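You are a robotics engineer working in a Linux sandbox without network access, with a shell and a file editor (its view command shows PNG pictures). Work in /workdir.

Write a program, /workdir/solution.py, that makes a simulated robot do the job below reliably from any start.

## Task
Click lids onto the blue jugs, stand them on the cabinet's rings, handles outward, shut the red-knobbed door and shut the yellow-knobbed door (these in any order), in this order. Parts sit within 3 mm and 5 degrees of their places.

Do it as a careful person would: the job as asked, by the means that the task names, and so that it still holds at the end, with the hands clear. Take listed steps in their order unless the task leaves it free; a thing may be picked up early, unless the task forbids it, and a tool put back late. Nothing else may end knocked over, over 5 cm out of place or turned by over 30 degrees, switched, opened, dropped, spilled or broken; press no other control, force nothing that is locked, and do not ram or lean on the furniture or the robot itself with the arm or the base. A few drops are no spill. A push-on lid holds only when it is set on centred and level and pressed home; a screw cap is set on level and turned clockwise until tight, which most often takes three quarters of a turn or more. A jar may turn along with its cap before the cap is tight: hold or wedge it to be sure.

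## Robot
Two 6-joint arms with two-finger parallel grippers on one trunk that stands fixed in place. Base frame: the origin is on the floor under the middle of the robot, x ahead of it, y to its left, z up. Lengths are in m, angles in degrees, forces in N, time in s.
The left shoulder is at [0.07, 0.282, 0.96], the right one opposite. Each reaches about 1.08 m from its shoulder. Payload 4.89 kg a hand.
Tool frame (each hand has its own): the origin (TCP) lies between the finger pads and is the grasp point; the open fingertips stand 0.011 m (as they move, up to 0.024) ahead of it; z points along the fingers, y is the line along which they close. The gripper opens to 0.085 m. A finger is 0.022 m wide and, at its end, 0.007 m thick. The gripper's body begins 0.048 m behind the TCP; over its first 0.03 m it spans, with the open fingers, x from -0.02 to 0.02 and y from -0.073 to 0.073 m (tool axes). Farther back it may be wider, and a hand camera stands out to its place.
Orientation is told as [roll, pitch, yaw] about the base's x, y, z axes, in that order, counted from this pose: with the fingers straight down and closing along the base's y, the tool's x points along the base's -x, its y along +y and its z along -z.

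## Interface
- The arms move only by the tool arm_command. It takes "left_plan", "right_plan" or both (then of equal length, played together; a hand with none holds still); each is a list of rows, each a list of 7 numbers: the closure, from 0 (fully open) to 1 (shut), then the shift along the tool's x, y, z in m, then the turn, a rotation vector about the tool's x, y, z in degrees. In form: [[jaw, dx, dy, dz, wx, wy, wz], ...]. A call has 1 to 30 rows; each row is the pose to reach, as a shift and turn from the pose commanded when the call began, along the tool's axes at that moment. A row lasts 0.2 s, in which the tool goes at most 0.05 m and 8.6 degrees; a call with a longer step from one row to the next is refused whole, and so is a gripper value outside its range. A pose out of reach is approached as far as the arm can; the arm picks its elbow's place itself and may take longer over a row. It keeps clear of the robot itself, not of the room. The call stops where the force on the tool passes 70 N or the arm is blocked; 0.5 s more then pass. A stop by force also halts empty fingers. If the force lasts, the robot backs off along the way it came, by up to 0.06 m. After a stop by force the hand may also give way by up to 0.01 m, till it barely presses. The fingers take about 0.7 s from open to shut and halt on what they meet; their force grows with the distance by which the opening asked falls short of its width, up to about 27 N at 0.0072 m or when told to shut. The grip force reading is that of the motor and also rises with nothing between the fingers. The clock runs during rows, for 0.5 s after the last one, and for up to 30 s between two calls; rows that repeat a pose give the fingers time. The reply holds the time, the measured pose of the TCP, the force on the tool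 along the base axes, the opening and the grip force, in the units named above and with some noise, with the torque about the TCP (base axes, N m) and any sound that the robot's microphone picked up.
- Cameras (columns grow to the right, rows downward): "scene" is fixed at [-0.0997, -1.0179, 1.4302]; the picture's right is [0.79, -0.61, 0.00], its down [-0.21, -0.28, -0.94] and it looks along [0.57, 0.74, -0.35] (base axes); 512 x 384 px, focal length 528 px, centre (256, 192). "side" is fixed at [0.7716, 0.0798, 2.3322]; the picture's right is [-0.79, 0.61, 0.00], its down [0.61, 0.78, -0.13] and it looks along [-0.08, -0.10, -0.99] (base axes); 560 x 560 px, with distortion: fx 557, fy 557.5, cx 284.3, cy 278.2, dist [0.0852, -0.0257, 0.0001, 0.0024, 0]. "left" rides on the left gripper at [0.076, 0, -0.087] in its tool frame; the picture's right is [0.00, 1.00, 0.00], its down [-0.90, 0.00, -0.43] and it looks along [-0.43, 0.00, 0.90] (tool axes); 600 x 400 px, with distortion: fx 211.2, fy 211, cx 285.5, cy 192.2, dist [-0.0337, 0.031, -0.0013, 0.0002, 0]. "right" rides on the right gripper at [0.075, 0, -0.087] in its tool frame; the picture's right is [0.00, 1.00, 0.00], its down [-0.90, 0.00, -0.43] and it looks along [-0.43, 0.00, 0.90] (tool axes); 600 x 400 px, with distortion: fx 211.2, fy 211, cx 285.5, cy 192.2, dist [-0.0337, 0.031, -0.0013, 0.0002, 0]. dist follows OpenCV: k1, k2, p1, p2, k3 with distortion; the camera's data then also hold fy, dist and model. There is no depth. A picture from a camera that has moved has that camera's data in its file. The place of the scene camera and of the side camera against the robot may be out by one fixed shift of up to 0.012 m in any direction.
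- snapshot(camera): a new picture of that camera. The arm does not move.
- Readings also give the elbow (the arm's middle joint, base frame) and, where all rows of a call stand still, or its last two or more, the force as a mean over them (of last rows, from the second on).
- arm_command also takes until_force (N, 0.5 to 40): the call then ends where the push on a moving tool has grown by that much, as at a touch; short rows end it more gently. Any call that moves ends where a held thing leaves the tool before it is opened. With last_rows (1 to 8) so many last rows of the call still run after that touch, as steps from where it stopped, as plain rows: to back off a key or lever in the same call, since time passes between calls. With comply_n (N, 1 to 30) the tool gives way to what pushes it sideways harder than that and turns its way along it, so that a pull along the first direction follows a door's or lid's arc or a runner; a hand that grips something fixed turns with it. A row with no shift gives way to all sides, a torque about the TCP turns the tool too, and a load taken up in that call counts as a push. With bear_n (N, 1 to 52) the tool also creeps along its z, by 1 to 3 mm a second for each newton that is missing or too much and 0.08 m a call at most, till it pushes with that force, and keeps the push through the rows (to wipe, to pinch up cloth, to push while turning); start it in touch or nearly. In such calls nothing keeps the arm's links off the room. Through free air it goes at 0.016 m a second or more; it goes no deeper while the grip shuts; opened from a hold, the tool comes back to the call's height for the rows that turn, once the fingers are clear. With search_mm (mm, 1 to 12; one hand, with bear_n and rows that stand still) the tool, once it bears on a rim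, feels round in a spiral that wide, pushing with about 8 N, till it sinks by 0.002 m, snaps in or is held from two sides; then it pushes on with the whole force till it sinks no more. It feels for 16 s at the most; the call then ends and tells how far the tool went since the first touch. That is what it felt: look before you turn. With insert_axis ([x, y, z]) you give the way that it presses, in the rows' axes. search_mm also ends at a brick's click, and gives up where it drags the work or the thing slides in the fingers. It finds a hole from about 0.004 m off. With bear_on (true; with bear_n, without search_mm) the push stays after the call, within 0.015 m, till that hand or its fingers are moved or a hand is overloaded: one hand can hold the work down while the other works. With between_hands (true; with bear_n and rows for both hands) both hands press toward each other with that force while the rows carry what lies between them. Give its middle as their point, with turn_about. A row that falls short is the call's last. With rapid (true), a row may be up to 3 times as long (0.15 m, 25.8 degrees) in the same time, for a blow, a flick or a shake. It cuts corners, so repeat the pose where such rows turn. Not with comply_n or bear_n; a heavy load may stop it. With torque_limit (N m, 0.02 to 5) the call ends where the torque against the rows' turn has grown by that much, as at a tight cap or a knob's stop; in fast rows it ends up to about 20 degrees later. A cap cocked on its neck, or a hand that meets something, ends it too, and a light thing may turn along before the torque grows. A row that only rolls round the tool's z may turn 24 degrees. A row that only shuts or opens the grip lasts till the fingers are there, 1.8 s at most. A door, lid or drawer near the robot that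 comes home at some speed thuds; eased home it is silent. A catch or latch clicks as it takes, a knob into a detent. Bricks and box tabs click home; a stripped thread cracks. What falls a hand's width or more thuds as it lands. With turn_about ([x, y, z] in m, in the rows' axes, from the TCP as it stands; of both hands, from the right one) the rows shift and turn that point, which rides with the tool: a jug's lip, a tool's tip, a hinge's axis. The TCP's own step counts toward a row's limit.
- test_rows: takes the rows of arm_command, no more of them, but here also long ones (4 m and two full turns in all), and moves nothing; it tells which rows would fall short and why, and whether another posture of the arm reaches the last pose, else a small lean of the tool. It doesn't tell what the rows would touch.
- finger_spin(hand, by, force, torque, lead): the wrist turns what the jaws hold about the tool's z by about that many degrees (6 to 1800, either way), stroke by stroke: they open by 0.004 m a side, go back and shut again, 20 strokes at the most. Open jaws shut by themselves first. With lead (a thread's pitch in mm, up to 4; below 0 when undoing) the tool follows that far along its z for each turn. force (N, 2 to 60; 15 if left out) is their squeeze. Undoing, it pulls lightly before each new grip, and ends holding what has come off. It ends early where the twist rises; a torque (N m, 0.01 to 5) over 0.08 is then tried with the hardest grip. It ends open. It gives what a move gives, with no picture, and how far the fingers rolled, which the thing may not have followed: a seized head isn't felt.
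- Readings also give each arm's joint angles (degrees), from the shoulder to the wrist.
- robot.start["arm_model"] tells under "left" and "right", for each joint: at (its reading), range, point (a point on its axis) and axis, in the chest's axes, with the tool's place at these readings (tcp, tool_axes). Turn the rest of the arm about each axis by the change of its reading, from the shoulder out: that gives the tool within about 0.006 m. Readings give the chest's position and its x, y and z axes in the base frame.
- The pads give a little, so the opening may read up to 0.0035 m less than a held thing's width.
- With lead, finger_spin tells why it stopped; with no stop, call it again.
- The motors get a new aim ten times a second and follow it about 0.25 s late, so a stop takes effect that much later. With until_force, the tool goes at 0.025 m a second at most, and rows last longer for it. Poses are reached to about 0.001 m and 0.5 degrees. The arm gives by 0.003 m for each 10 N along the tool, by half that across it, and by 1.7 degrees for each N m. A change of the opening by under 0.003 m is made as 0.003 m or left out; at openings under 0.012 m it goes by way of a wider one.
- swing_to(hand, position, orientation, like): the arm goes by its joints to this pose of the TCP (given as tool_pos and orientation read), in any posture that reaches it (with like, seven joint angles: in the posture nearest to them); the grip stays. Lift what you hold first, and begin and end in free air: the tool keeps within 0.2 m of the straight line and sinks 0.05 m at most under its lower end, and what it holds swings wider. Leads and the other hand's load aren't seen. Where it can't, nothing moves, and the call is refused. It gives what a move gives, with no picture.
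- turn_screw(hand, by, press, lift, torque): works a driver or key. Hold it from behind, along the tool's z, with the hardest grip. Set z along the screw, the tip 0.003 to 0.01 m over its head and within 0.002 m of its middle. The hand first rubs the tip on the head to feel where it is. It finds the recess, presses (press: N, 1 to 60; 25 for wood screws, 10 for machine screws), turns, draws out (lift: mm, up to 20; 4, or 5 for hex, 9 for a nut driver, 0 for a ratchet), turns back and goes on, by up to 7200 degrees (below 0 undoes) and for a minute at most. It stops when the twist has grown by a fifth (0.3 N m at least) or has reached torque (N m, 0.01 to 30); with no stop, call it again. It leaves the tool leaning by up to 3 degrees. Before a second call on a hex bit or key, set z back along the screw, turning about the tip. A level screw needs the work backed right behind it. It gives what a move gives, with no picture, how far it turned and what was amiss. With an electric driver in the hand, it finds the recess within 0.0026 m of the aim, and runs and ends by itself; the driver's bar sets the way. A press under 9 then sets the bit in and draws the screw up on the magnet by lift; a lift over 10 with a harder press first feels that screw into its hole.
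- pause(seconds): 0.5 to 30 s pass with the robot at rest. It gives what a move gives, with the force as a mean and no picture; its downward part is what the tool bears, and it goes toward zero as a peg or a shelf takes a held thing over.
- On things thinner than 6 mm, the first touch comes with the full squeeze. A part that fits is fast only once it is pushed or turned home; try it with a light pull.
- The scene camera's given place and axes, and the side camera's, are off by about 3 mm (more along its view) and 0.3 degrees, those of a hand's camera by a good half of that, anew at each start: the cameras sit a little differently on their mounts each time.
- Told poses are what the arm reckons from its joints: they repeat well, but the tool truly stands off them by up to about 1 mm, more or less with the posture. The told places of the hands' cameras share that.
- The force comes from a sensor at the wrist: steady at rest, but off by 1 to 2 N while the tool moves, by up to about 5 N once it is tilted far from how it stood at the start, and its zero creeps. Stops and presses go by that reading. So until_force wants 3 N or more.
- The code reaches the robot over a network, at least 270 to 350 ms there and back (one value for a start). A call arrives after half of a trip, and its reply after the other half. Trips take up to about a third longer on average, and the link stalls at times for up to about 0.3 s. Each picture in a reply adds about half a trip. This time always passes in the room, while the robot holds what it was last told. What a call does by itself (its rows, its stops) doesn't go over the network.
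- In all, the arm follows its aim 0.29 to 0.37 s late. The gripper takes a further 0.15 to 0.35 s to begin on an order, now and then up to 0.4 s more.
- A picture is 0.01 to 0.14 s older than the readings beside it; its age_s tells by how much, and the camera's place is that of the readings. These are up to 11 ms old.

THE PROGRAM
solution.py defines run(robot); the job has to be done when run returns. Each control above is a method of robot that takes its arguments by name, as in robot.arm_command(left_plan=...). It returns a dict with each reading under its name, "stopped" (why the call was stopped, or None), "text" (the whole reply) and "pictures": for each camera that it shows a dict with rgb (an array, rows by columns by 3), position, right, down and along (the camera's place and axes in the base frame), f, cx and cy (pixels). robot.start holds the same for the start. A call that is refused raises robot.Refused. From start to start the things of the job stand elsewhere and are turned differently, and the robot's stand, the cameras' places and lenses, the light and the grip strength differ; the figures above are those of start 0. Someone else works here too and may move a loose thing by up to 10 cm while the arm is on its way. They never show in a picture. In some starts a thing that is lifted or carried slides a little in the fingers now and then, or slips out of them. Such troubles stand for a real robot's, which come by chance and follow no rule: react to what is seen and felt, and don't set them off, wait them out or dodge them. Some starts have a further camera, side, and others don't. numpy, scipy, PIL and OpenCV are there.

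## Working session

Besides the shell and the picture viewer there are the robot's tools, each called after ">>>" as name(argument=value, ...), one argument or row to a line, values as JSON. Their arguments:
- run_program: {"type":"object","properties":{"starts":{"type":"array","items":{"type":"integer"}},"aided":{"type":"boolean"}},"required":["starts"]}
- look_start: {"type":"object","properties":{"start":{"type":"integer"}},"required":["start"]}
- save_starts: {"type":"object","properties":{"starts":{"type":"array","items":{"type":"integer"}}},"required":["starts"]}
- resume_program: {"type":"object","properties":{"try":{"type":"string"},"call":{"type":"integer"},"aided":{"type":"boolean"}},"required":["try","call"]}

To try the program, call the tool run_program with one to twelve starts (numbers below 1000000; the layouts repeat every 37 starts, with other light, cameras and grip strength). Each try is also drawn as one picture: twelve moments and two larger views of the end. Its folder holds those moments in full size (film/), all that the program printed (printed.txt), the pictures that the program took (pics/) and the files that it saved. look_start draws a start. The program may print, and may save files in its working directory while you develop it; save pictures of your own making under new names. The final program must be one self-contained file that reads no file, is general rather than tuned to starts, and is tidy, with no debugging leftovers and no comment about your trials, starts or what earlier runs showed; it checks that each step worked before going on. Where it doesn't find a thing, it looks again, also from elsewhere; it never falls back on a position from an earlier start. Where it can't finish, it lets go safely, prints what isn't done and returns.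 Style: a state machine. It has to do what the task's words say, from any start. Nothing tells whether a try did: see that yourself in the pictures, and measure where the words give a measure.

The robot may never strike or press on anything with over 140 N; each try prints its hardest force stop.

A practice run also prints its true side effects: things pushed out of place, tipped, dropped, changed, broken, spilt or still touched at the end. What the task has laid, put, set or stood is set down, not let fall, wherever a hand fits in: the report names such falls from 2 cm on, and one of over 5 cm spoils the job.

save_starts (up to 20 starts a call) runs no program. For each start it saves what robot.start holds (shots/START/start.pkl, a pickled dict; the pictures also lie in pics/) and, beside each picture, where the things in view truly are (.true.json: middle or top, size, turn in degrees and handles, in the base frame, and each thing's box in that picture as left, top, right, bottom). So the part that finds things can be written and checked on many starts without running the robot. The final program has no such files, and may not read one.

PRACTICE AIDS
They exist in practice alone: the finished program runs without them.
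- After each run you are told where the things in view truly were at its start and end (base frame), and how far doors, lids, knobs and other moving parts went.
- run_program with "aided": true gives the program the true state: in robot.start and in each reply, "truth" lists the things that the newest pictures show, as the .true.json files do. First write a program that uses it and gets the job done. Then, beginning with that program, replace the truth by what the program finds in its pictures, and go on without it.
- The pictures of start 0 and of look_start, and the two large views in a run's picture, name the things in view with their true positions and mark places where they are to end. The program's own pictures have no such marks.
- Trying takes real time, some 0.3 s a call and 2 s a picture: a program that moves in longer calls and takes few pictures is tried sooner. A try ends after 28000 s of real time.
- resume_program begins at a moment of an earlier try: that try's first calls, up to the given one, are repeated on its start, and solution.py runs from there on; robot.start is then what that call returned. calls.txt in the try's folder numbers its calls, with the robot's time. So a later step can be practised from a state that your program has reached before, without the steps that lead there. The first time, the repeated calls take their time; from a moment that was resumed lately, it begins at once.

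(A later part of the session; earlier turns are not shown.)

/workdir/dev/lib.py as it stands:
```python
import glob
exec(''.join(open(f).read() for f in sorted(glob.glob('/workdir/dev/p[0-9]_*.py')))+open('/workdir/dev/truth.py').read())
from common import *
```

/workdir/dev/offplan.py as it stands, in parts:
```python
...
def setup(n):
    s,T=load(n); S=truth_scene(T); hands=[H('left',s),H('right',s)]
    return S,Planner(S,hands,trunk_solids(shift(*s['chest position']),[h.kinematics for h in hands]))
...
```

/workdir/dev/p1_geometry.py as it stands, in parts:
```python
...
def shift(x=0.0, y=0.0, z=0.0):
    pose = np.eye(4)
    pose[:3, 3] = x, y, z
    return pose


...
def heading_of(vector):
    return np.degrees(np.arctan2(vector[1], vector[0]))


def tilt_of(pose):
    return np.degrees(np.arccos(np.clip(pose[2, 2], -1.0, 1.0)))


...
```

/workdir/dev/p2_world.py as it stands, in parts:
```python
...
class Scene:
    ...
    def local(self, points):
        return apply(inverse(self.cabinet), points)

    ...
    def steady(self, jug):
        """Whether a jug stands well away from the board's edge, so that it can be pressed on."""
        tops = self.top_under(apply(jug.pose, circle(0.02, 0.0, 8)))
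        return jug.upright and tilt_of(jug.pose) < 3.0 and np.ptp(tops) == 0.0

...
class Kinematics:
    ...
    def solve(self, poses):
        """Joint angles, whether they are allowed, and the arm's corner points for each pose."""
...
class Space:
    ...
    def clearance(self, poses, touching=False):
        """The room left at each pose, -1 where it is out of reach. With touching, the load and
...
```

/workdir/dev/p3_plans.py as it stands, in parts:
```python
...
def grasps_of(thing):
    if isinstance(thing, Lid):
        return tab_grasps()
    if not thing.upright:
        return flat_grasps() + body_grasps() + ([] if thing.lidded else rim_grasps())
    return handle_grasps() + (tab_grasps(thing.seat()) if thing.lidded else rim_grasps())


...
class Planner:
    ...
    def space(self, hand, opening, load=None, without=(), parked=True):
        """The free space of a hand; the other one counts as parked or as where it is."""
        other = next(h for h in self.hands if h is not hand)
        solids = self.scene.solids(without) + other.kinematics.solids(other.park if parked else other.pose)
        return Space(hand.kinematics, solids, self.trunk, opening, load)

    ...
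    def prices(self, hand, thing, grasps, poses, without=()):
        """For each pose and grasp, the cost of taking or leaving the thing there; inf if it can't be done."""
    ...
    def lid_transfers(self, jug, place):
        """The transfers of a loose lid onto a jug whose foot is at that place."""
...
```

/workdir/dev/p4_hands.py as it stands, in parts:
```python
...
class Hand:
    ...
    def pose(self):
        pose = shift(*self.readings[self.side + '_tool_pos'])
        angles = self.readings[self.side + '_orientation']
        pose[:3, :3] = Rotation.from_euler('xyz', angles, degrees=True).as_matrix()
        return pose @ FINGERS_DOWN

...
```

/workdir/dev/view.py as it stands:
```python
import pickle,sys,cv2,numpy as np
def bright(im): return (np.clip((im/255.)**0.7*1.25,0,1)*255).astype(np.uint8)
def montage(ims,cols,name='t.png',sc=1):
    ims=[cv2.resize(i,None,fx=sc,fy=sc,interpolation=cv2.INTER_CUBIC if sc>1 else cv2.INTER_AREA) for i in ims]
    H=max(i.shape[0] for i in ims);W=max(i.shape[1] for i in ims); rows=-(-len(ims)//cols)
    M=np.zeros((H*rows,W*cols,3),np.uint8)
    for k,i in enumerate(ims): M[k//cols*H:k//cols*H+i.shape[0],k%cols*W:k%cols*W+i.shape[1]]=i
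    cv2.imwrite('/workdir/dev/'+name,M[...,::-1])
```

```bash
cd /workdir/dev; cat p5_vision.py p6_things.py
```

```text
# ------------------------------------------------------------------------------------------ seeing


class View:
    """A picture of a hand camera, with the hand's state when it was taken."""

    def __init__(self, picture, hand):
        self.hand, self.tool = hand, hand.pose
        self.told = camera_pose(picture)
        self.focal = np.array([picture['f'], picture.get('fy', picture['f'])])
        self.centre = np.array([picture['cx'], picture['cy']])
        self.distortion = picture.get('dist', np.zeros(5))
        self.free = self.past_gripper(picture['rgb'].shape[:2], hand.width)
        rgb = cv2.GaussianBlur(picture['rgb'].astype(np.float32), (0, 0), 0.7)
        red, green, blue = cv2.split(rgb / colour_cast(rgb[self.free > 0.0]))
        total = red + green + blue + 30.0
        self.blue = (green + blue - 2.0 * red) / total
        self.crisp = (green + blue - 2.0 * red) / cv2.GaussianBlur(total, (0, 0), 5.0)
        self.colours = {'red': (red - green) / total, 'yellow': (green - blue) / total}
        self.light = np.log(total)

    @property
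    def camera(self):
        return self.told @ self.hand.mount

    def project(self, points):
        return self.pixels(apply(inverse(self.camera), points))

    def pixels(self, points):
        """Where points in the camera's frame lie in the picture."""
        x, y = np.clip(np.moveaxis(points[..., :2] / np.maximum(points[..., 2:], 1e-3), -1, 0), -2.0, 2.0)
        k1, k2, p1, p2, k3 = self.distortion
        square = x * x + y * y
        radial = np.maximum(1.0 + square * (k1 + square * (k2 + square * k3)), 0.8)
        return self.centre + self.focal * np.stack([
            x * radial + 2.0 * p1 * x * y + p2 * (square + 2.0 * x * x),
            y * radial + 2.0 * p2 * x * y + p1 * (square + 2.0 * y * y)], -1)

    def past_gripper(self, size, opening):
        """1 where the picture shows the room, 0 where the gripper is in the way."""
        free = np.zeros(size, np.float32)
        free[3:-3, 3:-3] = 1.0
        for part in gripper_parts(opening):
            corners = self.pixels(apply(inverse(self.camera) @ self.tool, part))
            cv2.fillConvexPoly(free, cv2.convexHull(corners.round().astype(np.int32)), 0.0)
        return cv2.erode(free, np.ones((9, 9), np.uint8))

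    @staticmethod
    def sample(image, pixels):
        return ndimage.map_coordinates(image, [pixels[..., 1], pixels[..., 0]], order=1)

    def sees(self, points, screens=()):
        """Which of the points are in the picture and hidden by neither the gripper nor the screens."""
        return (self.sample(self.free, self.project(points)) > 0.99) & ~hidden(self.camera[:3, 3], points, screens)

    def edges(self, pixels, normals, lines, reach):
        """How far along each normal, within reach pixels, the blue ends or (lines) peaks, and how sharply."""
        steps = np.arange(-reach - 3.0, reach + 3.1, 0.5)
        profile = self.sample(self.blue if reach > 2.0 else self.crisp,
                              pixels[:, None] + steps[:, None] * normals[:, None])
        fall = np.where(lines[:, None], profile[:, 5:-5] - (profile[:, :-10] + profile[:, 10:]) / 2,
                        profile[:, 3:-7] - profile[:, 7:-3])
        steps = steps[5:-5]
        peaks = (fall[:, 1:-1] >= fall[:, :-2]) & (fall[:, 1:-1] > fall[:, 2:])
        merit = peaks * np.sqrt(np.maximum(fall[:, 1:-1], 0.0)) * np.exp(-0.5 * (steps[1:-1] / reach) ** 2)
        rows, best = np.arange(len(pixels)), merit.argmax(axis=1) + 1
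        before, peak, after = (fall[rows, best + k] for k in (-1, 0, 1))
        fine = np.clip((after - before) / np.maximum(4.0 * peak - 2.0 * (before + after), 1e-9), -0.5, 0.5)
        return steps[best] + 0.5 * fine, peak * (merit.max(axis=1) > 0.0)


def colour_cast(colours):
    """The tint of the nearly grey ones among the colours."""
    tints = colours / (colours.mean(axis=1, keepdims=True) + 1.0)
    return np.median(tints[np.ptp(tints, axis=1) <= max(0.25, np.ptp(tints, axis=1).min())], axis=0) + 1e-6


def camera_pose(picture):
    pose = np.eye(4)
    pose[:3] = np.transpose([picture[key] for key in ('right', 'down', 'along', 'position')])
    return pose


def gripper_parts(opening):
    """Convex point sets that cover what a hand's camera sees of its gripper."""
    half, tip = opening / 2, tip_reach(opening)
    elbow = np.interp(opening, [0.0, 0.045, FULL_OPENING], [0.056, 0.061, 0.063])
    sections = [(0.010, half, half + 0.0075, tip), (0.009, half, half + 0.012, tip - 0.027),
                (0.009, half, half + 0.027, tip - 0.05), (0.011, 0.0, elbow + 0.008, tip - 0.096)]
    rings = [[(x, y, z) for x in (-wide, wide) for y in (inner, outer)] for wide, inner, outer, z in sections]
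    fingers = [np.array(a + b) * [1, side, 1] for a, b in zip(rings, rings[1:]) for side in (1, -1)]
    return fingers + [np.array(list(itertools.product((-0.02, 0.03), (-0.04, 0.04), (-0.048, -0.09))))]


def hidden(eye, points, screens):
    """Which of the points have one of the solids between them and the eye."""
    blocked = np.zeros(np.shape(points)[:-1], bool)
    for solid in screens:
        half = np.add(solid.half, [0.9 * solid.radius, 0.9 * solid.radius, 0.0])
        origin = apply(inverse(solid.pose), eye)
        ray = apply(inverse(solid.pose), points) - origin + 1e-12
        near, far = (-half - origin) / ray, (half - origin) / ray
        enters, leaves = np.minimum(near, far).max(axis=-1), np.maximum(near, far).min(axis=-1)
        blocked |= (enters < leaves) & (leaves > 0.0) & (leaves < 1.0)
    return blocked


@dataclass
class Shape:
    """What a thing looks like: convex parts that give its silhouette, and closed thin lines."""
    parts: list
    lines: list = ()

    def outline(self, view, pose):
        """Points of the silhouette and the lines in the thing's frame, their outward normals in
        the picture, and which of them belong to lines."""
        seen = inverse(view.camera) @ pose
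        hulls = []
        for part in self.parts:
            pixels = view.pixels(apply(seen, part))
            order = cv2.convexHull(pixels.astype(np.float32), returnPoints=False)[:, 0]
            hulls.append((part[order], pixels[order], outward(pixels[order], 0)))
        lines = [view.pixels(apply(seen, line)) for line in self.lines]
        pieces = [(line, outward(pixels, 1), np.ones(len(line), bool)) for line, pixels in zip(self.lines, lines)]
        for k, (corners, pixels, normals) in enumerate(hulls):
            ends = np.cumsum(np.linalg.norm(np.roll(pixels, -1, 0) - pixels, axis=1) + 1e-9)
            along = np.arange(1.0, ends[-1], max(2.5, ends[-1] / 150))
            side = np.searchsorted(ends, along)
            left = ((ends[side] - along) / np.diff(ends, prepend=0.0)[side])[:, None]
            points = left * corners[side] + (1.0 - left) * np.roll(corners, -1, 0)[side]
            probes = view.pixels(apply(seen, points))
            clear = np.ones(len(points), bool)
            for _, other, other_normals in hulls[:k] + hulls[k + 1:]:
                for ahead in (0.5, 3.0):
                    beyond = (probes + ahead * normals[side]) @ other_normals.T - np.sum(other * other_normals, 1)
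                    clear &= beyond.max(axis=1, initial=-1.0) > 0.0
            for line in lines:
                clear &= np.linalg.norm(probes[:, None] - line, axis=2).min(axis=1) > 3.0
            pieces.append((points[clear], normals[side][clear], np.zeros(clear.sum(), bool)))
        return [np.concatenate(piece) for piece in zip(*pieces)]


def outward(corners, back):
    """The normals of a convex polygon's sides (back 0) or at its corners (back 1)."""
    normals = unit((np.roll(corners, -1, 0) - np.roll(corners, back, 0))[:, ::-1] * [1.0, -1.0])
    return normals * np.sign(np.sum(normals * (corners - corners.mean(axis=0))))


@dataclass
class Fit:
    pose: np.ndarray
    values: np.ndarray
    support: float  # the share of the outline in view that lies on an edge
    count: int  # of the outline's points in view


def fit(views, shape, pose_of, spread, screens=(), reaches=(8.0, 5.0, 3.0, 2.0, 2.0)):
    """Finds the values, expected to lie within their spread, for which the shape at
    pose_of(values, view) has its outline on the edges in the views."""
    spread, values = np.array(spread), np.zeros(len(spread))
    misses = strengths = np.zeros(0)
    for reach in reaches:
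        rows = []
        for view in views:
            pose = pose_of(values, view)
            points, normals, lines = shape.outline(view, pose)
            seen = view.sees(apply(pose, points), screens)
            if seen.sum() >= 5:
                points, normals = points[seen], normals[seen]
                pixels = view.project(apply(pose, points))
                slopes = [np.sum((view.project(apply(pose_of(values + step, view), points)) - pixels) * normals, 1)
                          for step in np.diag(spread) * 0.01]
                rows.append((*view.edges(pixels, normals, lines[seen], reach), np.transpose(slopes) * 100.0))
        if not rows:
            return Fit(pose_of(values, None), values, 0.0, 0)
        offsets, strengths, slopes = (np.concatenate(column) for column in zip(*rows))
        misses = offsets
        for scale in np.linspace(reach, reach / 3.0, 6):
            weights = np.clip(strengths / 0.06, 0.0, 1.0) ** 2 / (1.0 + (misses / scale) ** 2) ** 2 * 2.0 / reach
            step = np.linalg.solve((slopes.T * weights) @ slopes + np.eye(len(values)),
                                   (slopes.T * weights) @ offsets - values / spread)
            misses = offsets - slopes @ step
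        values = values + step * spread
    on_edge = np.clip(strengths / 0.04, 0.0, 1.0) * np.exp(-0.5 * (misses / 0.9) ** 2)
    return Fit(pose_of(values, None), values, float(on_edge.mean()), len(on_edge))


def slid(pose, values):
    """A pose after a shift in x, y, z and a turn (rad) about the upright through its origin."""
    return shift(*pose[:3, 3] + values[:3]) @ nudge([0, 0, 0, 0, 0, values[3]]) @ shift(*-pose[:3, 3]) @ pose


RINGS = Shape([], [circle(RING_RADIUS, CABINET_FLOOR) + (x, y, 0.0) for x, y in RING_SPOTS])


def ring_filter(radius, step, width):
    """Weights that respond to a thin circle on a grid."""
    reach = int((radius + 4 * width) / step)
    across = (np.hypot(*np.mgrid[-reach:reach + 1, -reach:reach + 1]) * step - radius) / width
    on, beside = np.exp(-across ** 2 / 2), np.exp(-(abs(across) - 2.5) ** 2 / 2)
    return on / on.sum() - beside / beside.sum()


def find_cabinet(views):
    """The cabinet's pose, from the row of rings on its floor; None if the views don't show it."""
    step, corner = 0.004, np.array([0.35, -0.65])
    grid = corner + np.moveaxis(np.mgrid[:230, :325], 0, -1) * step
    lines = [cv2.morphologyEx(view.blue, cv2.MORPH_TOPHAT, np.ones((7, 7))).clip(0.0, 0.12) * view.free
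             for view in views]
    headings = np.arange(0.0, 180.0, 1.0)
    row = np.stack([np.cos(np.radians(headings)), np.sin(np.radians(headings))]) * RING_SPOTS[2, 0] / step
    guesses = []
    for height in np.arange(0.55, 0.9, 0.01):
        points = np.dstack([grid, np.full(grid.shape[:2], height)])
        votes = sum(view.sample(line, view.project(points)) for view, line in zip(views, lines))
        votes = cv2.filter2D(votes, -1, ring_filter(RING_RADIUS, step, step))
        peaks = np.argwhere(votes == ndimage.maximum_filter(votes, 9))
        for peak in peaks[np.argsort(-votes[tuple(peaks.T)])[:8]]:
            three = np.array([ndimage.map_coordinates(votes, peak[:, None] + k * row, order=1) for k in (-1, 0, 1)])
            merit = three.min(axis=0) + three.mean(axis=0)
            pose = standing(*corner + peak * step, height, headings[merit.argmax()])
            if pose[:2, 1] @ pose[:2, 3] < 0.0:
                pose = pose @ turn(Z, 180.0)
            guesses.append((merit.max(), pose @ shift(0.0, -RING_SPOTS[1, 1], -CABINET_FLOOR)))
    fits = [fit(views, RINGS, lambda values, _, pose=pose: slid(pose, values), (0.01, 0.01, 0.01, 0.03),
                Scene(pose).walls(), (3.0, 2.0, 2.0))
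            for _, pose in sorted(guesses, key=lambda guess: -guess[0])[:4]]
    best = max(fits, key=lambda found: found.support * found.count)
    return best.pose if best.support > 0.5 and best.count > 100 else None


def calibrate(views, scene, hands):
    """Fits the cabinet's pose and how each camera sits on its mount to views of the rings."""
    def pose_of(values, view):
        pose = slid(scene.cabinet, values)
        if view is None:
            return pose
        first = 4 + 6 * hands.index(view.hand)
        return view.camera @ inverse(view.camera @ nudge(values[first:first + 6])) @ pose

    found = fit(views, RINGS, pose_of, [0.01, 0.01, 0.01, 0.03] + ([0.0008] * 3 + [0.0013] * 3) * len(hands),
                scene.screens(), (5.0, 3.0, 2.0, 2.0))
    scene.cabinet = found.pose
    for hand, values in zip(hands, found.values[4:].reshape(-1, 6)):
        hand.mount = hand.mount @ nudge(values)
    return found


# --------------------------------------------------------------------------- finding jugs and lids


def lathe(*profile):
    return np.concatenate([circle(radius, height) for radius, height in profile])


def mouth(radius, height):
    """A circle drawn out to a spout opposite the handle."""
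    points = circle(1.0, 0.0, 72)
    off_spout = np.degrees(np.arccos(-points[:, 0]))
    return points * (radius + 0.004 * np.maximum(1.0 - off_spout / 30.0, 0.0) ** 1.5)[:, None] + height * Z


def jug_parts():
    along = unit(np.gradient(HANDLE[:, :2], axis=0))
    corners = [(out * a, side * b) for a, b in ((0.5, 0.3), (0.225, 0.5)) for out in (1, -1) for side in (1, -1)]
    sections = [[(r + out * thick * up, side * wide, h - out * thick * ahead) for out, side in corners]
                for (r, h, thick, wide), (ahead, up) in zip(HANDLE, along)]
    return [lathe((JUG_FOOT_RADIUS, 0.0), (0.0362, 0.003), (0.0429, 0.12)),
            np.r_[lathe((0.0429, 0.118), (0.0441, 0.125)), mouth(JUG_RIM_RADIUS, JUG_HEIGHT)],
            *(np.array(a + b) for a, b in zip(sections, sections[1:]))]


LID_SHAPE = Shape([lathe((LID_PLUG_RADIUS, 0.0), (LID_PLUG_RADIUS, 0.02)),
                   lathe((LID_RADIUS, 0.02), (LID_RADIUS, LID_FLANGE), (0.02, 0.03))])
OPEN_JUG_SHAPE = Shape(jug_parts(), [mouth(0.0443, JUG_HEIGHT - 0.001)])
LIDDED_JUG_SHAPE = Shape(jug_parts() + [LID_SHAPE.parts[1] + LID_SEAT * Z])


def shape_of(thing):
    return LID_SHAPE if isinstance(thing, Lid) else LIDDED_JUG_SHAPE if thing.lidded else OPEN_JUG_SHAPE


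def fit_resting(views, thing, screens, spread=0.008, **options):
    """Fits the pose of a thing that stands or lies about where it is thought to."""
    if tilt_of(thing.pose) < 1.0:
        return fit(views, shape_of(thing), lambda values, _: slid(thing.pose, values),
                   (spread, spread, 0.001, 1e-6 if isinstance(thing, Lid) else 0.1), screens, **options)
    middle = shift(*thing.middle)
    centred = inverse(middle) @ thing.pose
    return fit(views, shape_of(thing),
               lambda values, _: middle @ nudge(values[:6]) @ centred @ nudge([0, 0, 0, 0, 0, values[6]]),
               (spread, spread, 0.002, 0.02, 0.02, 0.1, 0.08), screens, **options)


def contrast(views, thing, screens):
    """How much bluer it is just inside than just outside the silhouette of a supposed thing."""
    falls = [np.zeros(20)]
    for view in views:
        points, normals, _ = Shape(shape_of(thing).parts).outline(view, thing.pose)
        seen = view.sees(apply(thing.pose, points), screens)
        pixels, across = view.project(apply(thing.pose, points[seen])), 3.0 * normals[seen]
        falls.append(view.sample(view.blue, pixels - across) - view.sample(view.blue, pixels + across))
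    return np.clip(np.concatenate(falls), -0.1, 0.1).mean()


def blue_spots(views, scene, window, height, templates, count):
    """The places in a window of the cabinet's plan where, at a height over the top, the pairs of
    points of a template lie inside and outside something blue; each with its template's number."""
    step, margin = 0.005, 22
    (left, right), (front, back) = window
    plan = np.mgrid[left - margin * step:right + margin * step:step,
                    front - margin * step:back + margin * step:step, 0:1][..., 0]
    points = apply(scene.cabinet, np.moveaxis(plan, 0, -1))
    points[..., 2] += height - BOARD_THICKNESS / 3
    screens = Scene(scene.cabinet, scene.doors).screens()
    maps = np.float32([np.where(view.sees(points, screens), view.sample(view.blue, view.project(points)), np.nan)
                       for view in views])

    def offset(point):
        i, j = np.round(np.divide(point[:2], step)).astype(int) + margin
        return maps[:, i:maps.shape[1] - 2 * margin + i, j:maps.shape[2] - 2 * margin + j]

    votes = []
    for inner, outer in templates:
        total, seen = 0.0, len(inner) / 2
        for a, b in zip(inner, outer):
            fall = np.clip(offset(a) - offset(b), -0.1, 0.1)
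            total, seen = total + np.nansum(fall, axis=0), seen + np.isfinite(fall).sum(axis=0)
        votes.append(total / seen)
    best = np.max(votes, axis=0)
    peaks = np.argwhere((best == ndimage.maximum_filter(best, 11)) & (best > 0.025))
    peaks = peaks[np.argsort(-best[tuple(peaks.T)])[:count]]
    spots = points[tuple(peaks.T + margin)]
    spots[:, 2] = scene.top_under(spots, 0.03)
    return zip(spots, np.argmax(votes, axis=0)[tuple(peaks.T)])


def guesses(views, scene, window, count):
    """Groups of supposed things: in each group the ways that one blue spot may be explained."""
    disc = [(circle(0.039, 0.0, 24), circle(0.055, 0.0, 24))]
    for point, _ in blue_spots(views, scene, window, LID_FLANGE, disc, count):
        yield [Lid(standing(*point, 0.0))]
    for point, _ in blue_spots(views, scene, window, JUG_HEIGHT, disc, count):
        yield [Jug(standing(*point, heading)) for heading in range(0, 360, 15)]
    border = np.array([(x, y, 0.0) for x in (-1.0, -0.5, 0.0, 0.5, 1.0) for y in (-1.0, 0.0, 1.0)
                       if abs(x) == 1.0 or y])
    outer = border * [0.06, 0.06, 0.0] + 0.04 * X * border * (border[:, 1:2] == 0.0)
    headings = range(0, 180, 15)
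    oblongs = [[apply(turn(Z, heading), points) for points in (border * [0.06, 0.028, 0.0], outer)]
               for heading in headings]
    for ways in (('left', 'right'), ('on handle',)):
        for point, k in blue_spots(views, scene, window, LYING_WAYS[ways[0]][0], oblongs, count):
            heading = headings[k] + heading_of(scene.cabinet[:3, 0])
            yield [Jug(lying(*point, heading + back, way)) for back in (0, 180) for way in ways]


def shows_lid(views, pose, screens):
    """Whether the views show the deep blue of a lid where one at that pose would be."""
    points = apply(pose, circle(0.025, LID_FLANGE, 12))
    blues = np.concatenate([np.zeros(2)] + [view.sample(view.blue, view.project(points[view.sees(points, screens)]))
                                            for view in views])
    return np.median(blues) > 0.28


def tab_turn(views, pose, screens):
    """By how much the tab of a lid is turned from the x axis of its pose."""
    turns = np.arange(-90.0, 90.0, 3.0)
    frames = np.array([pose @ turn(Z, degrees) for degrees in turns])
    merits = np.zeros(len(turns))
    for view in views:
        eye = inverse(frames) @ view.camera[:, 3]
        ends = np.array([[(-0.013, y, 0.0455), (0.013, y, 0.0455)] for y in (-0.006, 0.006)]
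                        + [[(-0.015, 0.006, 0.029), (0.015, 0.006, 0.029)], [(0.016, -0.005, 0.029), (0.016, 0.005, 0.029)]])
        for (a, b), count in zip(ends, (8, 8, 9, 3)):
            facing = np.c_[np.sign(eye[:, :2]), np.ones(len(turns))][:, None]
            points = apply(frames, np.linspace(a, b, count) * facing)
            pixels = view.project(points)
            across = 1.2 * unit(pixels[:, -1:] - pixels[:, :1])[..., ::-1] * [1.0, -1.0]
            steps = (view.sample(view.light, pixels + across) - view.sample(view.light, pixels - across))
            merits += count * np.sqrt(abs(np.mean(steps * view.sees(points, screens), axis=1)))
    tab_turn.m = merits
    return turns[ndimage.gaussian_filter1d(merits, 1.0, mode='wrap').argmax()]


def door_angle(views, scene, colour):
    """How far a door stands open, by its knob; None if the views don't show the knob."""
    angles = np.arange(-3.0, DOOR_STOP + 3.0, 0.5)
    knobs = np.array([apply(scene.door_frame(colour, angle), KNOB) for angle in angles])
    merits = np.zeros(len(angles))
    for view in views:
        tint = view.colours[colour]
        size = view.focal[0] * KNOB_RADIUS / np.linalg.norm(knobs - view.camera[:3, 3], axis=1)
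        inner, outer = (view.sample(tint, view.project(knobs)[:, None]
                                    + size[:, None, None] * circle(radius, 0.0, 12)[:, :2]) for radius in (0.45, 1.9))
        merits += np.maximum(inner.mean(axis=1) - np.percentile(outer, 75, axis=1) - 0.02, 0.0) * view.sees(knobs)
    door_angle.m = merits
    best = merits.argmax()
    near = (abs(angles - angles[best]) < 6.0) * np.maximum(merits - merits[best] / 2, 0.0)
    return float(np.clip(near @ angles / near.sum(), 0.0, DOOR_STOP)) if merits[best] > 0.08 else None


def find_things(views, scene, window, known=(), count=7):
    """The jugs and lids that the views show in a window of the cabinet's plan, besides the known ones."""
    found = Scene(scene.cabinet, scene.doors, *([t for t in known if isinstance(t, kind)] for kind in (Jug, Lid)))
    screens, fits = found.screens(), []
    for group in guesses(views, scene, window, count):
        near = sorted((view for view in views if view.sees(group[0].middle + circle(0.04, 0.0, 6), screens).mean() > 0.4),
                      key=lambda view: np.linalg.norm(view.camera[:3, 3] - group[0].middle))[:4]
        for thing in sorted(group, key=lambda guess: -contrast(near, guess, screens))[:3]:
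            if isinstance(thing, Jug) and shows_lid(near, thing.pose @ thing.seat(), screens):
                thing.tab = 0.0
            result = fit_resting(near, thing, screens)
            thing.pose = result.pose
            if isinstance(thing, Jug) or shows_lid(near, thing.pose, screens):
                fits.append((result.support * min(1.0, result.count / 80), thing, near))
    things = []
    for support, thing, near in sorted(fits, key=lambda entry: -entry[0]):
        if support > 0.4 and all(np.linalg.norm((thing.middle - other.middle)[:2]) > 0.07 for other in [*known, *things]):
            thing.support = support
            if isinstance(thing, Lid):
                thing.pose = thing.pose @ turn(Z, tab_turn(near, thing.pose, screens))
            elif thing.lidded:
                thing.tab = tab_turn(near, thing.pose @ thing.seat(), screens)
            things.append(thing)
    find_things.fits = fits
    return things
```

```bash
cd /workdir/dev; cat aided1.py collect.py vlib.py show.py
```

```text
import pickle, time
LOG=open('log.txt','w'); PICS=[]
def log(*a): print(*a,file=LOG,flush=True)
def desc(S,m):
    t=m.target; l=S.local(t[:3,3]); tool=m.thing.pose@m.grasp.tool
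    return '%s %s/%.0f>%.0f(%.2f,%.2f,%s)c%.1f'%(m.hand.side[0],m.grasp.kind,180-tilt_of(tool),180-tilt_of(t@m.grasp.tool),l[0],l[1],'%.0f'%heading_of((inverse(S.cabinet)@t)[:3,0]) if tilt_of(t)<30 else 'lie',m.cost)
class Job:
    def __init__(s,robot):
        s.robot=robot; s.readings=dict(robot.start); chest=shift(*robot.start['chest position'])
        s.hands=[Hand(robot,h,s.readings,chest) for h in('left','right')]
        T=list(robot.start['truth']); s.scene=truth_scene(T); s.trunk=trunk_solids(chest,[h.kinematics for h in s.hands])
        s.planner=Planner(s.scene,s.hands,s.trunk); s.load={}
    def snap(s,hand,tag,thing=None):
        rep=s.robot.snapshot(camera=hand.side); p=dict(rep['pictures'][hand.side]); T=rep['truth']
        PICS.append(dict(pic=p,side=hand.side,tool=hand.pose,width=hand.width,tag=tag,truth=T,thing=None if thing is None else (type(thing).__name__,thing.pose.copy(),getattr(thing,'tab',None))))
        if thing is None: return
        isjug=isinstance(thing,Jug); c=apply(thing.pose,[0.0185,0,0.0735] if isjug else [0,0,0.023])
        C=[t for t in T if t['name']==('small blue jug' if isjug else 'blue lid')]
        if not C: log('   ',tag,'not seen'); return
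        t=min(C,key=lambda t:np.linalg.norm(t['centre']-c))
        hp=apply(thing.pose,[0.0805,0,0.093]) if isjug else None
        log('   ',tag,'t=%.0f'%s.readings['time'],'off',((t['centre']-c)*1000).round(0),'' if hp is None else ((t['handles'][0]-hp)*1000).round(0),'dyaw %.0f'%wrap(t['yaw']-heading_of(thing.pose[:3,1])+(0 if isjug else 180)),'tilt',t['tilt'],'w',hand.width,'F',hand.force)
        return t
    def refine(s,hand,tag,thing):
        t=s.snap(hand,tag,thing)
        if t is None: return 0
        old=thing.pose
        if isinstance(thing,Jug):
            thing.pose=truth_jug(t)
        else: thing.pose=standing(*t['centre'][:2],t['centre'][2]-0.023,t['yaw']+90)
        return gap(old,thing.pose)[0]
    def travel(s,hand,goal,load=None,without=(),speed=0.2):
        for other in s.hands:
            if other is not hand and gap(other.pose,other.park)[0]>0.01:
                other.grip(FULL_OPENING) if 0 else None
                for w in s.planner.space(other,other.opening,parked=False).route(other.aim,other.park): other.go(w)
        way=s.planner.space(hand,hand.width,load,without,parked=False).route(hand.aim,goal)
        if way is None: raise Trouble('no route')
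        for w in way: hand.go(w,speed)
    def view(s,hand,point,near,load=None,without=(),dist=0.21):
        d=turn(Y,-14)[:3,2]; cam=np.array([0.076,0,-0.087]); C=[];cost=[]
        for h,l in itertools.product(range(-180,180,20),(0,15,30,45)):
            P=hand_pose((0,0,0),h,l); P[:3,3]=point-apply(P,cam+dist*d); C.append(P); cost.append(l/100+gap(P,near)[1]/300+gap(P,near)[0])
        C=np.array(C); room=s.planner.space(hand,hand.opening,load,without).clearance(C); cost=np.array(cost)+np.where(room>0.022,0,99)
        return C[np.argmin(cost)] if cost.min()<99 else None
    def pick(s,m):
        hand,thing,g=m.hand,m.thing,m.grasp
        pre=lambda: thing.pose@g.tool@shift(z=-g.back)
        isjug=isinstance(thing,Jug)
        hand.grip(g.opening)
        v=s.view(hand,apply(thing.pose,[0.015,0,0.15 if thing.upright else 0.075] if isjug else [0,0,0.03]),pre())
        if v is not None:
            s.travel(hand,v)
            if s.refine(hand,'top',thing)>0.01: raise Trouble('moved')
        s.travel(hand,pre())
        if s.refine(hand,'pre',thing)>0.01: raise Trouble('moved')
        hand.go(pre())
        if hand.feel(thing.pose@g.tool,6.0,0.005): log('    touched on the way in',hand.force,gap(hand.pose,thing.pose@g.tool))
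        hand.grip(0.0); s.snap(hand,'closed',thing)
        held=inverse(hand.pose)@thing.pose; out=s.planner.way_out(thing.pose)
        for p in out: hand.go(p@inverse(held),0.06)
        thing.pose=hand.pose@held; s.snap(hand,'lifted',thing)
        return held
    def transfer(s,m):
        hand,thing,g=m.hand,m.thing,m.grasp
        held=s.pick(m); tool=inverse(held); out=s.planner.way_out(m.target)
        s.travel(hand,out[-1]@tool,moved(held,thing.spheres()),(thing,),0.15); thing.pose=hand.pose@held; s.snap(hand,'over',thing)
        if len(out)>1: hand.go(out[0]@tool,0.1); thing.pose=hand.pose@held; s.snap(hand,'inside',thing)
        hand.go(shift(z=0.004)@m.target@tool,0.06)
        t=hand.feel(shift(z=-0.004)@m.target@tool,3.0,0.001); thing.pose=hand.pose@held
        log('    down',t,(thing.pose[2,3]-m.target[2,3]).round(4)); s.snap(hand,'down',thing)
        hand.grip(g.opening); hand.go(hand.aim@shift(z=-g.back),0.1); thing.pose=m.target; s.refine(hand,'left',thing)
        if isinstance(thing,Jug):
            v=s.view(hand,apply(thing.pose,[0.015,0,0.15 if thing.upright else 0.075]),hand.aim)
            if v is not None: s.travel(hand,v); s.snap(hand,'after',thing)
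    def put_lid(s,m,jug):
        hand,lid,g=m.hand,m.thing,m.grasp
        held=s.pick(m); tool=inverse(held); load=moved(held,lid.spheres()); h=heading_of(m.target[:3,0])
        seat=lambda up: standing(*apply(jug.pose,(0,0,LID_SEAT+up)),h)@tool
        side=seat(0.075); side[:3,3]-=0.085*unit(side[:3,0]*[1,1,0])
        try:
            s.travel(hand,side,load,(lid,),0.15); s.refine(hand,'jugside',jug)
        except Trouble: log('    no side view')
        s.travel(hand,seat(0.045),load,(lid,),0.15); s.refine(hand,'jugunder',jug); lid.pose=hand.pose@held; s.snap(hand,'lidover',lid)
        for err in (ERR[len(s.scene.lids)-1],(0,0,0),(0.001,0.001,0),(-0.001,-0.001,0)):
            err=np.array(err); hand.go(shift(*err)@seat(0.024),0.06); hand.rest(); f0=hand.force
            t=hand.feel(shift(*err)@seat(-0.002),4.0,0.002); up=(hand.pose@held)[2,3]-jug.pose[2,3]-LID_SEAT
            log('    err',err,'touch',t,up.round(4),(hand.force-f0).round(1),s.readings[hand.side+'_ft_torque'],hand.heard)
            if up<0.008: break
            hand.go(seat(0.03),0.06); s.refine(hand,'again',jug)
        for k in range(8):
            hand.send([shift(z=-0.003)@hand.aim]*3); F=hand.force-f0
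            log('      press',((hand.pose@held)[2,3]-jug.pose[2,3]-LID_SEAT).round(4),F.round(1),hand.heard)
            if 'snap' in hand.heard or F[2]>35: break
        hand.go(shift(*err)@seat(0.0005),0.06); lid.pose=hand.pose@held; s.snap(hand,'seated',lid)
        hand.grip(g.opening); hand.go(hand.aim@shift(z=-g.back),0.1)
        s.scene.lids.remove(lid); jug.tab=wrap(h-heading_of(jug.pose[:3,0])); s.refine(hand,'lidded',jug)
        jug.tab=wrap(h-heading_of(jug.pose[:3,0]))
    def shut(s,colour):
        S=s.scene; best=None
        for hand,h,lean in itertools.product(s.hands,range(-180,180,15),(0,15,30)):
            def at(a):
                P=hand_pose((0,0,0),h,lean); P[:3,3]=apply(S.door_frame(colour,a),(0.15,DOOR_THICKNESS+0.014,CABINET_HEIGHT-0.018))-apply(P,(0,0,0.017)); return P
            angles=np.linspace(S.doors[colour]+10,0,25); W=np.array([at(a) for a in angles])
            sp=s.planner.space(hand,0.0,without=(colour,)); room=sp.clearance(W).min()
            if room<0.005: continue
            r2=min(clearance_of(apply(w[None],np.r_[HAND_SPHERES[:,:3],finger_spheres(0)[7:15,:3]]),np.r_[HAND_SPHERES[:,3],finger_spheres(0)[7:15,3]],S.door_solids(colour,a))[0] for w,a in zip(W,angles))
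            q=hand.kinematics.solve(W)[0]
            c=lean/30+max(0,0.02-min(room,r2))*100+max(0,35-q[:,2].min())/20+np.abs(q[:,5]).max()/300
            if np.abs(np.diff(q,axis=0)).max()<15 and (best is None or c<best[0]): best=(c,hand,h,lean,W,room,r2)
        c,hand,h,lean,W,room,r2=best; log('DOOR',colour,hand.side,h,lean,room,r2)
        hand.grip(0.0); s.travel(hand,shift(z=0.06)@W[0]); s.snap(hand,'door'); hand.feel(W[0],5.0,0.005)
        st=hand.send(W[1:-3]); log('    arc',st,hand.force,hand.heard)
        n=S.door_frame(colour,0)[:3,1]
        for w in list(W[-3:])+[shift(*-n*0.002*k)@W[-1] for k in range(1,5)]:
            t=hand.feel(w,8.0,0.002); T=[t for t in s.readings.get('truth',[]) if colour in t['name']]; s.snap(hand,'doorpush')
            log('    push',t,S.local(hand.pose[:3,3]).round(4),hand.force,hand.heard,[t['now'] for t in PICS[-1]['truth'] if colour in t['name']])
            if t: break
        hand.go(shift(*n*0.02)@hand.aim,0.06); hand.go(shift(z=0.06)@hand.aim); S.doors[colour]=0; s.snap(hand,'doordone')
    def run(s):
        S,P=s.scene,s.planner
        for it in range(18):
            try:
                todo=[j for j in S.jugs if not j.lidded]; m=None
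                if todo:
                    for j in sorted(todo,key=lambda j:not j.upright):
                        m=P.lid_move(j) if j.upright else None
                        if m: log('LID',desc(S,m)); s.put_lid(m,j); break
                    if m: continue
                    for j in todo:
                        m=P.standing_move(j)
                        if m: log('STAND',desc(S,m)); s.transfer(m); break
                else:
                    todo=[j for j in S.jugs if not P.shelved(j.pose)]
                    if not todo: break
                    rings=[i for i in range(3) if all(gap(S.ring(i),j.pose)[0]>0.03 for j in S.jugs)]
                    for j in sorted(todo,key=lambda j:abs(S.local(j.pose[:3,3])[0])):
                        m=P.shelving_move(j,rings)
                        if m: log('MOVE',desc(S,m)); s.transfer(m); break
                if m is None: log('STUCK'); return
            except Trouble as e:
                log('TROUBLE',e)
                if 'moved' not in str(e):
                    for h in s.hands: s.snap(h,'trouble')
                    rep=s.robot.snapshot(camera='side'); log([(t['name'],t['centre'],t['tilt']) for t in rep['truth'] if 'blue' in t['name']], [(h.pose[:3,3],h.width) for h in s.hands]); return
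        for c in DOOR_SIDE: s.shut(c)
ERR=[(0.002,0.0,0),(0,-0.002,0),(0,0.0015,0)]
def run(robot):
    try: Job(robot).run()
    finally: pickle.dump(PICS,open('dump.pkl','wb'))
def run(robot):
    s=Job(robot); S,P=s.scene,s.planner
    try:
        for hand in s.hands:
            sg=1 if hand.side=='left' else -1
            hand.opening=0.0; hand.go(shift(z=1.2-hand.aim[2,3])@hand.aim)
        for hand in s.hands:
            sg=1 if hand.side=='left' else -1
            hand.go(hand_pose((0.52,0.24*sg,1.2),-15*sg,28)); s.snap(hand,'first')
        blind=box(S.cabinet,(-0.9,0.9),(-0.26,0.3),(0,0.19))
        screens=S.walls()+[box(S.cabinet,(-0.18,0.18),(0,0.012),(0.242,0.255))]+[S.door_solids(c)[0] for c in DOOR_SIDE]
        def look(hands,pts,dist,cost,tag):
            d=turn(Y,-14)[:3,2]; cam=np.array([0.076,0,-0.087]); best=None
            for hand in hands:
                C=[]
                for h,l in itertools.product(range(-180,180,15),(0,14,28,42,56)):
                    Q=hand_pose((0,0,0),h,l); Q[:3,3]=pts.mean(0)-apply(Q,cam+dist*d); C.append((Q,h,l))
                sp=P.space(hand,0.0); room=sp.clearance(np.array([c[0] for c in C]))
                for (Q,h,l),r in zip(C,room):
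                    if r>0.03:
                        c=cost(h,l)+5*hidden(apply(Q,cam),pts,screens).mean()+gap(Q,hand.park)[0]*0.3
                        if best is None or c<best[0]: best=(c,hand,Q,h,l)
            if best is None: log(tag,'none'); return
            c,hand,Q,h,l=best; log(tag,hand.side,h,l,round(c,2),S.local(apply(Q,cam)).round(2))
            try: s.travel(hand,Q,speed=0.24); s.snap(hand,tag)
            except Trouble as e: log(e)
            return h
        rings=np.concatenate([apply(S.ring(i),circle(0.045,0,6)) for i in range(3)]); inward=heading_of(S.cabinet[:3,1])
        def area(x,y): return apply(S.cabinet,np.r_[circle(0.07,0.02,6),circle(0.07,0.1,6)]+(x,y,0))
        for hand,sg in zip(s.hands,(-1,1)):
            look([hand],rings,0.47,lambda h,l:abs(wrap(h-inward))/100+abs(l-50)/50,'calib')
            look([hand],rings,0.42,lambda h,l:abs(wrap(h-70))/100+abs(l-20)/50,'calib')
            look([hand],rings,0.42,lambda h,l:abs(wrap(h+70))/100+abs(l-20)/50,'calib')
            look([hand],area(sg*0.08,-0.11),0.42,lambda h,l:abs(wrap(h-inward))/200+abs(l-20)/50,'survey')
            look([hand],area(sg*0.3,0.04),0.44,lambda h,l:abs(wrap(h-inward))/200+abs(l-20)/50,'survey')
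            look([hand],area(sg*0.55,0.0),0.44,lambda h,l:abs(wrap(h-inward))/200+abs(l-20)/50,'survey')
            for j in S.jugs:
                if S.local(j.pose[:3,3])[0]*sg>0:
                    pts=apply(j.pose,circle(0.05,0.147,8)) if j.upright else j.middle+circle(0.05,0,8)
                    h0=look([hand],pts,0.2,lambda h,l:abs(l-14)/50,'jugtop')
                    pts=apply(j.pose,np.r_[circle(0.05,0.147,8),circle(0.04,0.02,8)])
                    look([hand],pts,0.26,lambda h,l:abs(l-42)/50-abs(wrap(h-(h0 or 0)))/300,'jugside')
    finally: pickle.dump(PICS,open('dump.pkl','wb'))
from lib import *
from view import *
import time
class FH:
    def __init__(s,side): s.side=side; s.mount=np.eye(4)
def views_of(run):
    D=pickle.load(open(f'/workdir/runs/{run}/dump.pkl','rb')); H={k:FH(k) for k in('left','right')}; V=[]
    for d in D:
        h=H[d['side']]; h.pose=d['tool']; h.width=d['width']; v=View(d['pic'],h); v.rgb=d['pic']['rgb']; v.tag=d['tag']; v.truth=d.get('truth'); v.d=d; V.append(v)
    return V,H
def start_of(run): return int(run.split('start')[1])
R8=['008_start%d'%n for n in (0,3,8,16,21,28,32,35)]
def bluepic(v): return cv2.cvtColor(np.clip(128+v.blue*400,0,255).astype(np.uint8),cv2.COLOR_GRAY2RGB)
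def crop(im,c,r,sc):
    M=np.float32([[sc,0,r*sc-c[0]*sc],[0,sc,r*sc-c[1]*sc]]); return cv2.warpAffine(im,M,(2*r*sc,2*r*sc),flags=cv2.INTER_CUBIC),M
def dots(im,px,M=None,col=(255,0,0),r=1):
    if M is not None: px=px@M[:,:2].T+M[:,2]
    for p in px: cv2.circle(im,tuple(int(round(x*8)) for x in p),r*8,col,-1,cv2.LINE_AA,3)
np.set_printoptions(precision=2,suppress=True,linewidth=200)
def calibrated(run):
    V,H=views_of(run); s,T=load(start_of(run)); S=truth_scene(T); S2=Scene(S.cabinet.copy(),dict(S.doors))
    calibrate([v for v in V if v.tag in('calib','first','survey')],S2,list(H.values()))
    return V,H,S,S2
def overlay(v,shape,pose,screens=(),r=None,sc=4,f=None,size=450):
    p,n,l=shape.outline(v,pose); seen=v.sees(apply(pose,p),screens); px=v.project(apply(pose,p))
    c=(px.min(0)+px.max(0))/2; r=int(np.ptp(px,axis=0).max()/2+8)
    im,M=crop((f or (lambda v:bright(v.rgb)))(v),c,r,6); k=size/im.shape[0]; im=cv2.resize(im,(size,size),interpolation=cv2.INTER_AREA); M=M*k
    dots(im,px[seen],M); dots(im,px[~seen],M,(255,255,0)); return im
def compare(things,S):
    out=[]; T=S.jugs+S.lids; used=set()
    for t in things:
        m=min(T,key=lambda u:np.linalg.norm(u.middle-t.middle)+(type(u)!=type(t))); d=np.linalg.norm(m.middle-t.middle)*1000
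        if d<30: used.add(m)
        out.append('%s%s %.2f d%.1f%s'%('FALSE ' if d>=30 else '','L' if isinstance(t,Lid) else ('J' if t.upright else 'lyJ')+'+'*t.lidded,getattr(t,'support',0),d,'' if isinstance(t,Lid) else ' a%.0f'%gap(m.pose,t.pose)[1]))
    return ' | '.join(out)+''.join(' MISSING %s%s'%(type(m).__name__,S.local(m.middle)) for m in T if m not in used)
from view import *
run=sys.argv[1]; D=pickle.load(open(f'/workdir/runs/{run}/dump.pkl','rb'))
if len(sys.argv)==2:
    print(' '.join(f"{i}:{d['tag']}" for i,d in enumerate(D))); sys.exit()
idx=[int(a) for a in sys.argv[2].split(',')]
ims=[]
for i in idx:
    im=bright(D[i]['pic']['rgb']).copy(); cv2.putText(im,f"{i} {D[i]['tag']}",(5,18),0,0.6,(255,255,0),1); ims.append(im)
montage(ims,3 if len(ims)>4 else 2)
```

```bash
cd /workdir/dev; cat > q.py <<'E'
from offplan import *
np.set_printoptions(precision=3,suppress=True,linewidth=200)
S,P=setup(3)
for j in S.jugs: print('jug',S.local(j.pose[:3,3]),j.pose[:3,3],heading_of(j.pose[:3,0]),S.steady(j))
for j in S.lids: print('lid',S.local(j.pose[:3,3]),j.pose[:3,3])
j=max(S.jugs,key=lambda j:S.local(j.pose[:3,3])[0])
for hand in P.hands:
    G=grasps_of(j); pr=P.prices(hand,j,G,j.pose)[0]
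    print(hand.side,[(g.kind,round(180-tilt_of(g.tool)),round(p,2)) for g,p in zip(G,pr) if p<9])
    T=np.array([j.pose@g.tool for g in G]); print(hand.kinematics.solve(T)[1].sum())
print(P.lid_transfers(j,j.pose[:3,3])[:1])
E
python3 q.py
```

```text
jug [-0.284  0.123  0.   ] [0.701 0.375 0.722] 166.00000000000003 True
jug [-0.33  -0.152  0.   ] [0.474 0.213 0.722] 70.0 True
jug [ 0.434 -0.057  0.   ] [ 1.081 -0.26   0.722] 123.99999999999997 False
lid [-0.124 -0.115  0.   ] [0.645 0.093 0.722]
lid [-0.    -0.115  0.   ] [0.733 0.005 0.722]
lid [ 0.131 -0.161  0.   ] [ 0.793 -0.12   0.722]
left []
0
right []
4
[Transfer(hand=<offplan.H object at 0x7ffb431dee90>, thing=Lid(pose=array([[ 0.966, -0.259,  0.   ,  0.645],
       [ 0.259,  0.966,  0.   ,  0.093],
       [ 0.   ,  0.   ,  1.   ,  0.722],
       [ 0.   ,  0.   ,  0.   ,  1.   ]]), failures=Counter()), grasp=Grasp(kind='tab', tool=array([[-0.766,  0.   ,  0.643, -0.011],
       [ 0.   ,  1.   ,  0.   ,  0.   ],
       [-0.643,  0.   , -0.766,  0.056],
       [ 0.   ,  0.   ,  0.   ,  1.   ]]), opening=0.04, width=0.012, cost=1.0), target=array([[ 1.   ,  0.   ,  0.   ,  1.081],
       [ 0.   ,  1.   ,  0.   , -0.26 ],
       [ 0.   ,  0.   ,  1.   ,  0.85 ],
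       [ 0.   ,  0.   ,  0.   ,  1.   ]]), cost=np.float64(2.798308051184746), onto=Jug(pose=array([[-0.559, -0.829,  0.   ,  1.081],
       [ 0.829, -0.559,  0.   , -0.26 ],
       [ 0.   ,  0.   ,  1.   ,  0.722],
       [ 0.   ,  0.   ,  0.   ,  1.   ]]), tab=None, clicked=False, placed=False, failures=Counter(), left=[]))]
```

```bash
cd /workdir/dev; cat >> q.py <<'E'
hand=P.hands[1]
ang,ok,_=hand.kinematics.solve(T)
for g,t,a,o in zip(G,T,ang,ok):
    if o or a[2]>5:
        sp=P.space(hand,g.opening,without=(j,))
        print(g.kind,round(180-tilt_of(t)),round(heading_of(t[:3,2])),t[:3,3],a.round(0),o,sp.clearance(np.array([t,t@shift(z=-0.06),shift(z=0.03)@t]),True))
print(hand.kinematics.limits)
E
python3 q.py | tail -32
```

```text
jug [-0.33  -0.152  0.   ] [0.474 0.213 0.722] 70.0 True
jug [ 0.434 -0.057  0.   ] [ 1.081 -0.26   0.722] 123.99999999999997 False
lid [-0.124 -0.115  0.   ] [0.645 0.093 0.722]
lid [-0.    -0.115  0.   ] [0.733 0.005 0.722]
lid [ 0.131 -0.161  0.   ] [ 0.793 -0.12   0.722]
left []
0
right []
4
[Transfer(hand=<offplan.H object at 0x7fd56d7dee90>, thing=Lid(pose=array([[ 0.966, -0.259,  0.   ,  0.645],
       [ 0.259,  0.966,  0.   ,  0.093],
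       [ 0.   ,  0.   ,  1.   ,  0.722],
       [ 0.   ,  0.   ,  0.   ,  1.   ]]), failures=Counter()), grasp=Grasp(kind='tab', tool=array([[-0.766,  0.   ,  0.643, -0.011],
       [ 0.   ,  1.   ,  0.   ,  0.   ],
       [-0.643,  0.   , -0.766,  0.056],
       [ 0.   ,  0.   ,  0.   ,  1.   ]]), opening=0.04, width=0.012, cost=1.0), target=array([[ 1.   ,  0.   ,  0.   ,  1.081],
       [ 0.   ,  1.   ,  0.   , -0.26 ],
       [ 0.   ,  0.   ,  1.   ,  0.85 ],
       [ 0.   ,  0.   ,  0.   ,  1.   ]]), cost=np.float64(2.798308051184746), onto=Jug(pose=array([[-0.559, -0.829,  0.   ,  1.081],
       [ 0.829, -0.559,  0.   , -0.26 ],
       [ 0.   ,  0.   ,  1.   ,  0.722],
       [ 0.   ,  0.   ,  0.   ,  1.   ]]), tab=None, clicked=False, placed=False, failures=Counter(), left=[]))]
rim 30 -26 [ 1.058 -0.297  0.868] [  3.  78.  14. 119. 104.  25.] True [ 0.019  0.019 -1.   ]
rim 45 -26 [ 1.059 -0.298  0.863] [  4.  73.  34. 148. 111.  22.] True [-0.019  0.     0.   ]
rim 30 -26 [ 1.058 -0.297  0.868] [   3.   78.   14.  119.  104. -155.] True [ 0.019  0.054 -1.   ]
rim 45 -26 [ 1.059 -0.298  0.863] [   4.   73.   34.  148.  111. -158.] True [-0.019  0.014  0.   ]
[[-164.  164.]
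 [ -89.  106.]
 [  14.  158.]
 [ -60.  267.]
 [  22.  158.]
 [-169.  169.]]
```

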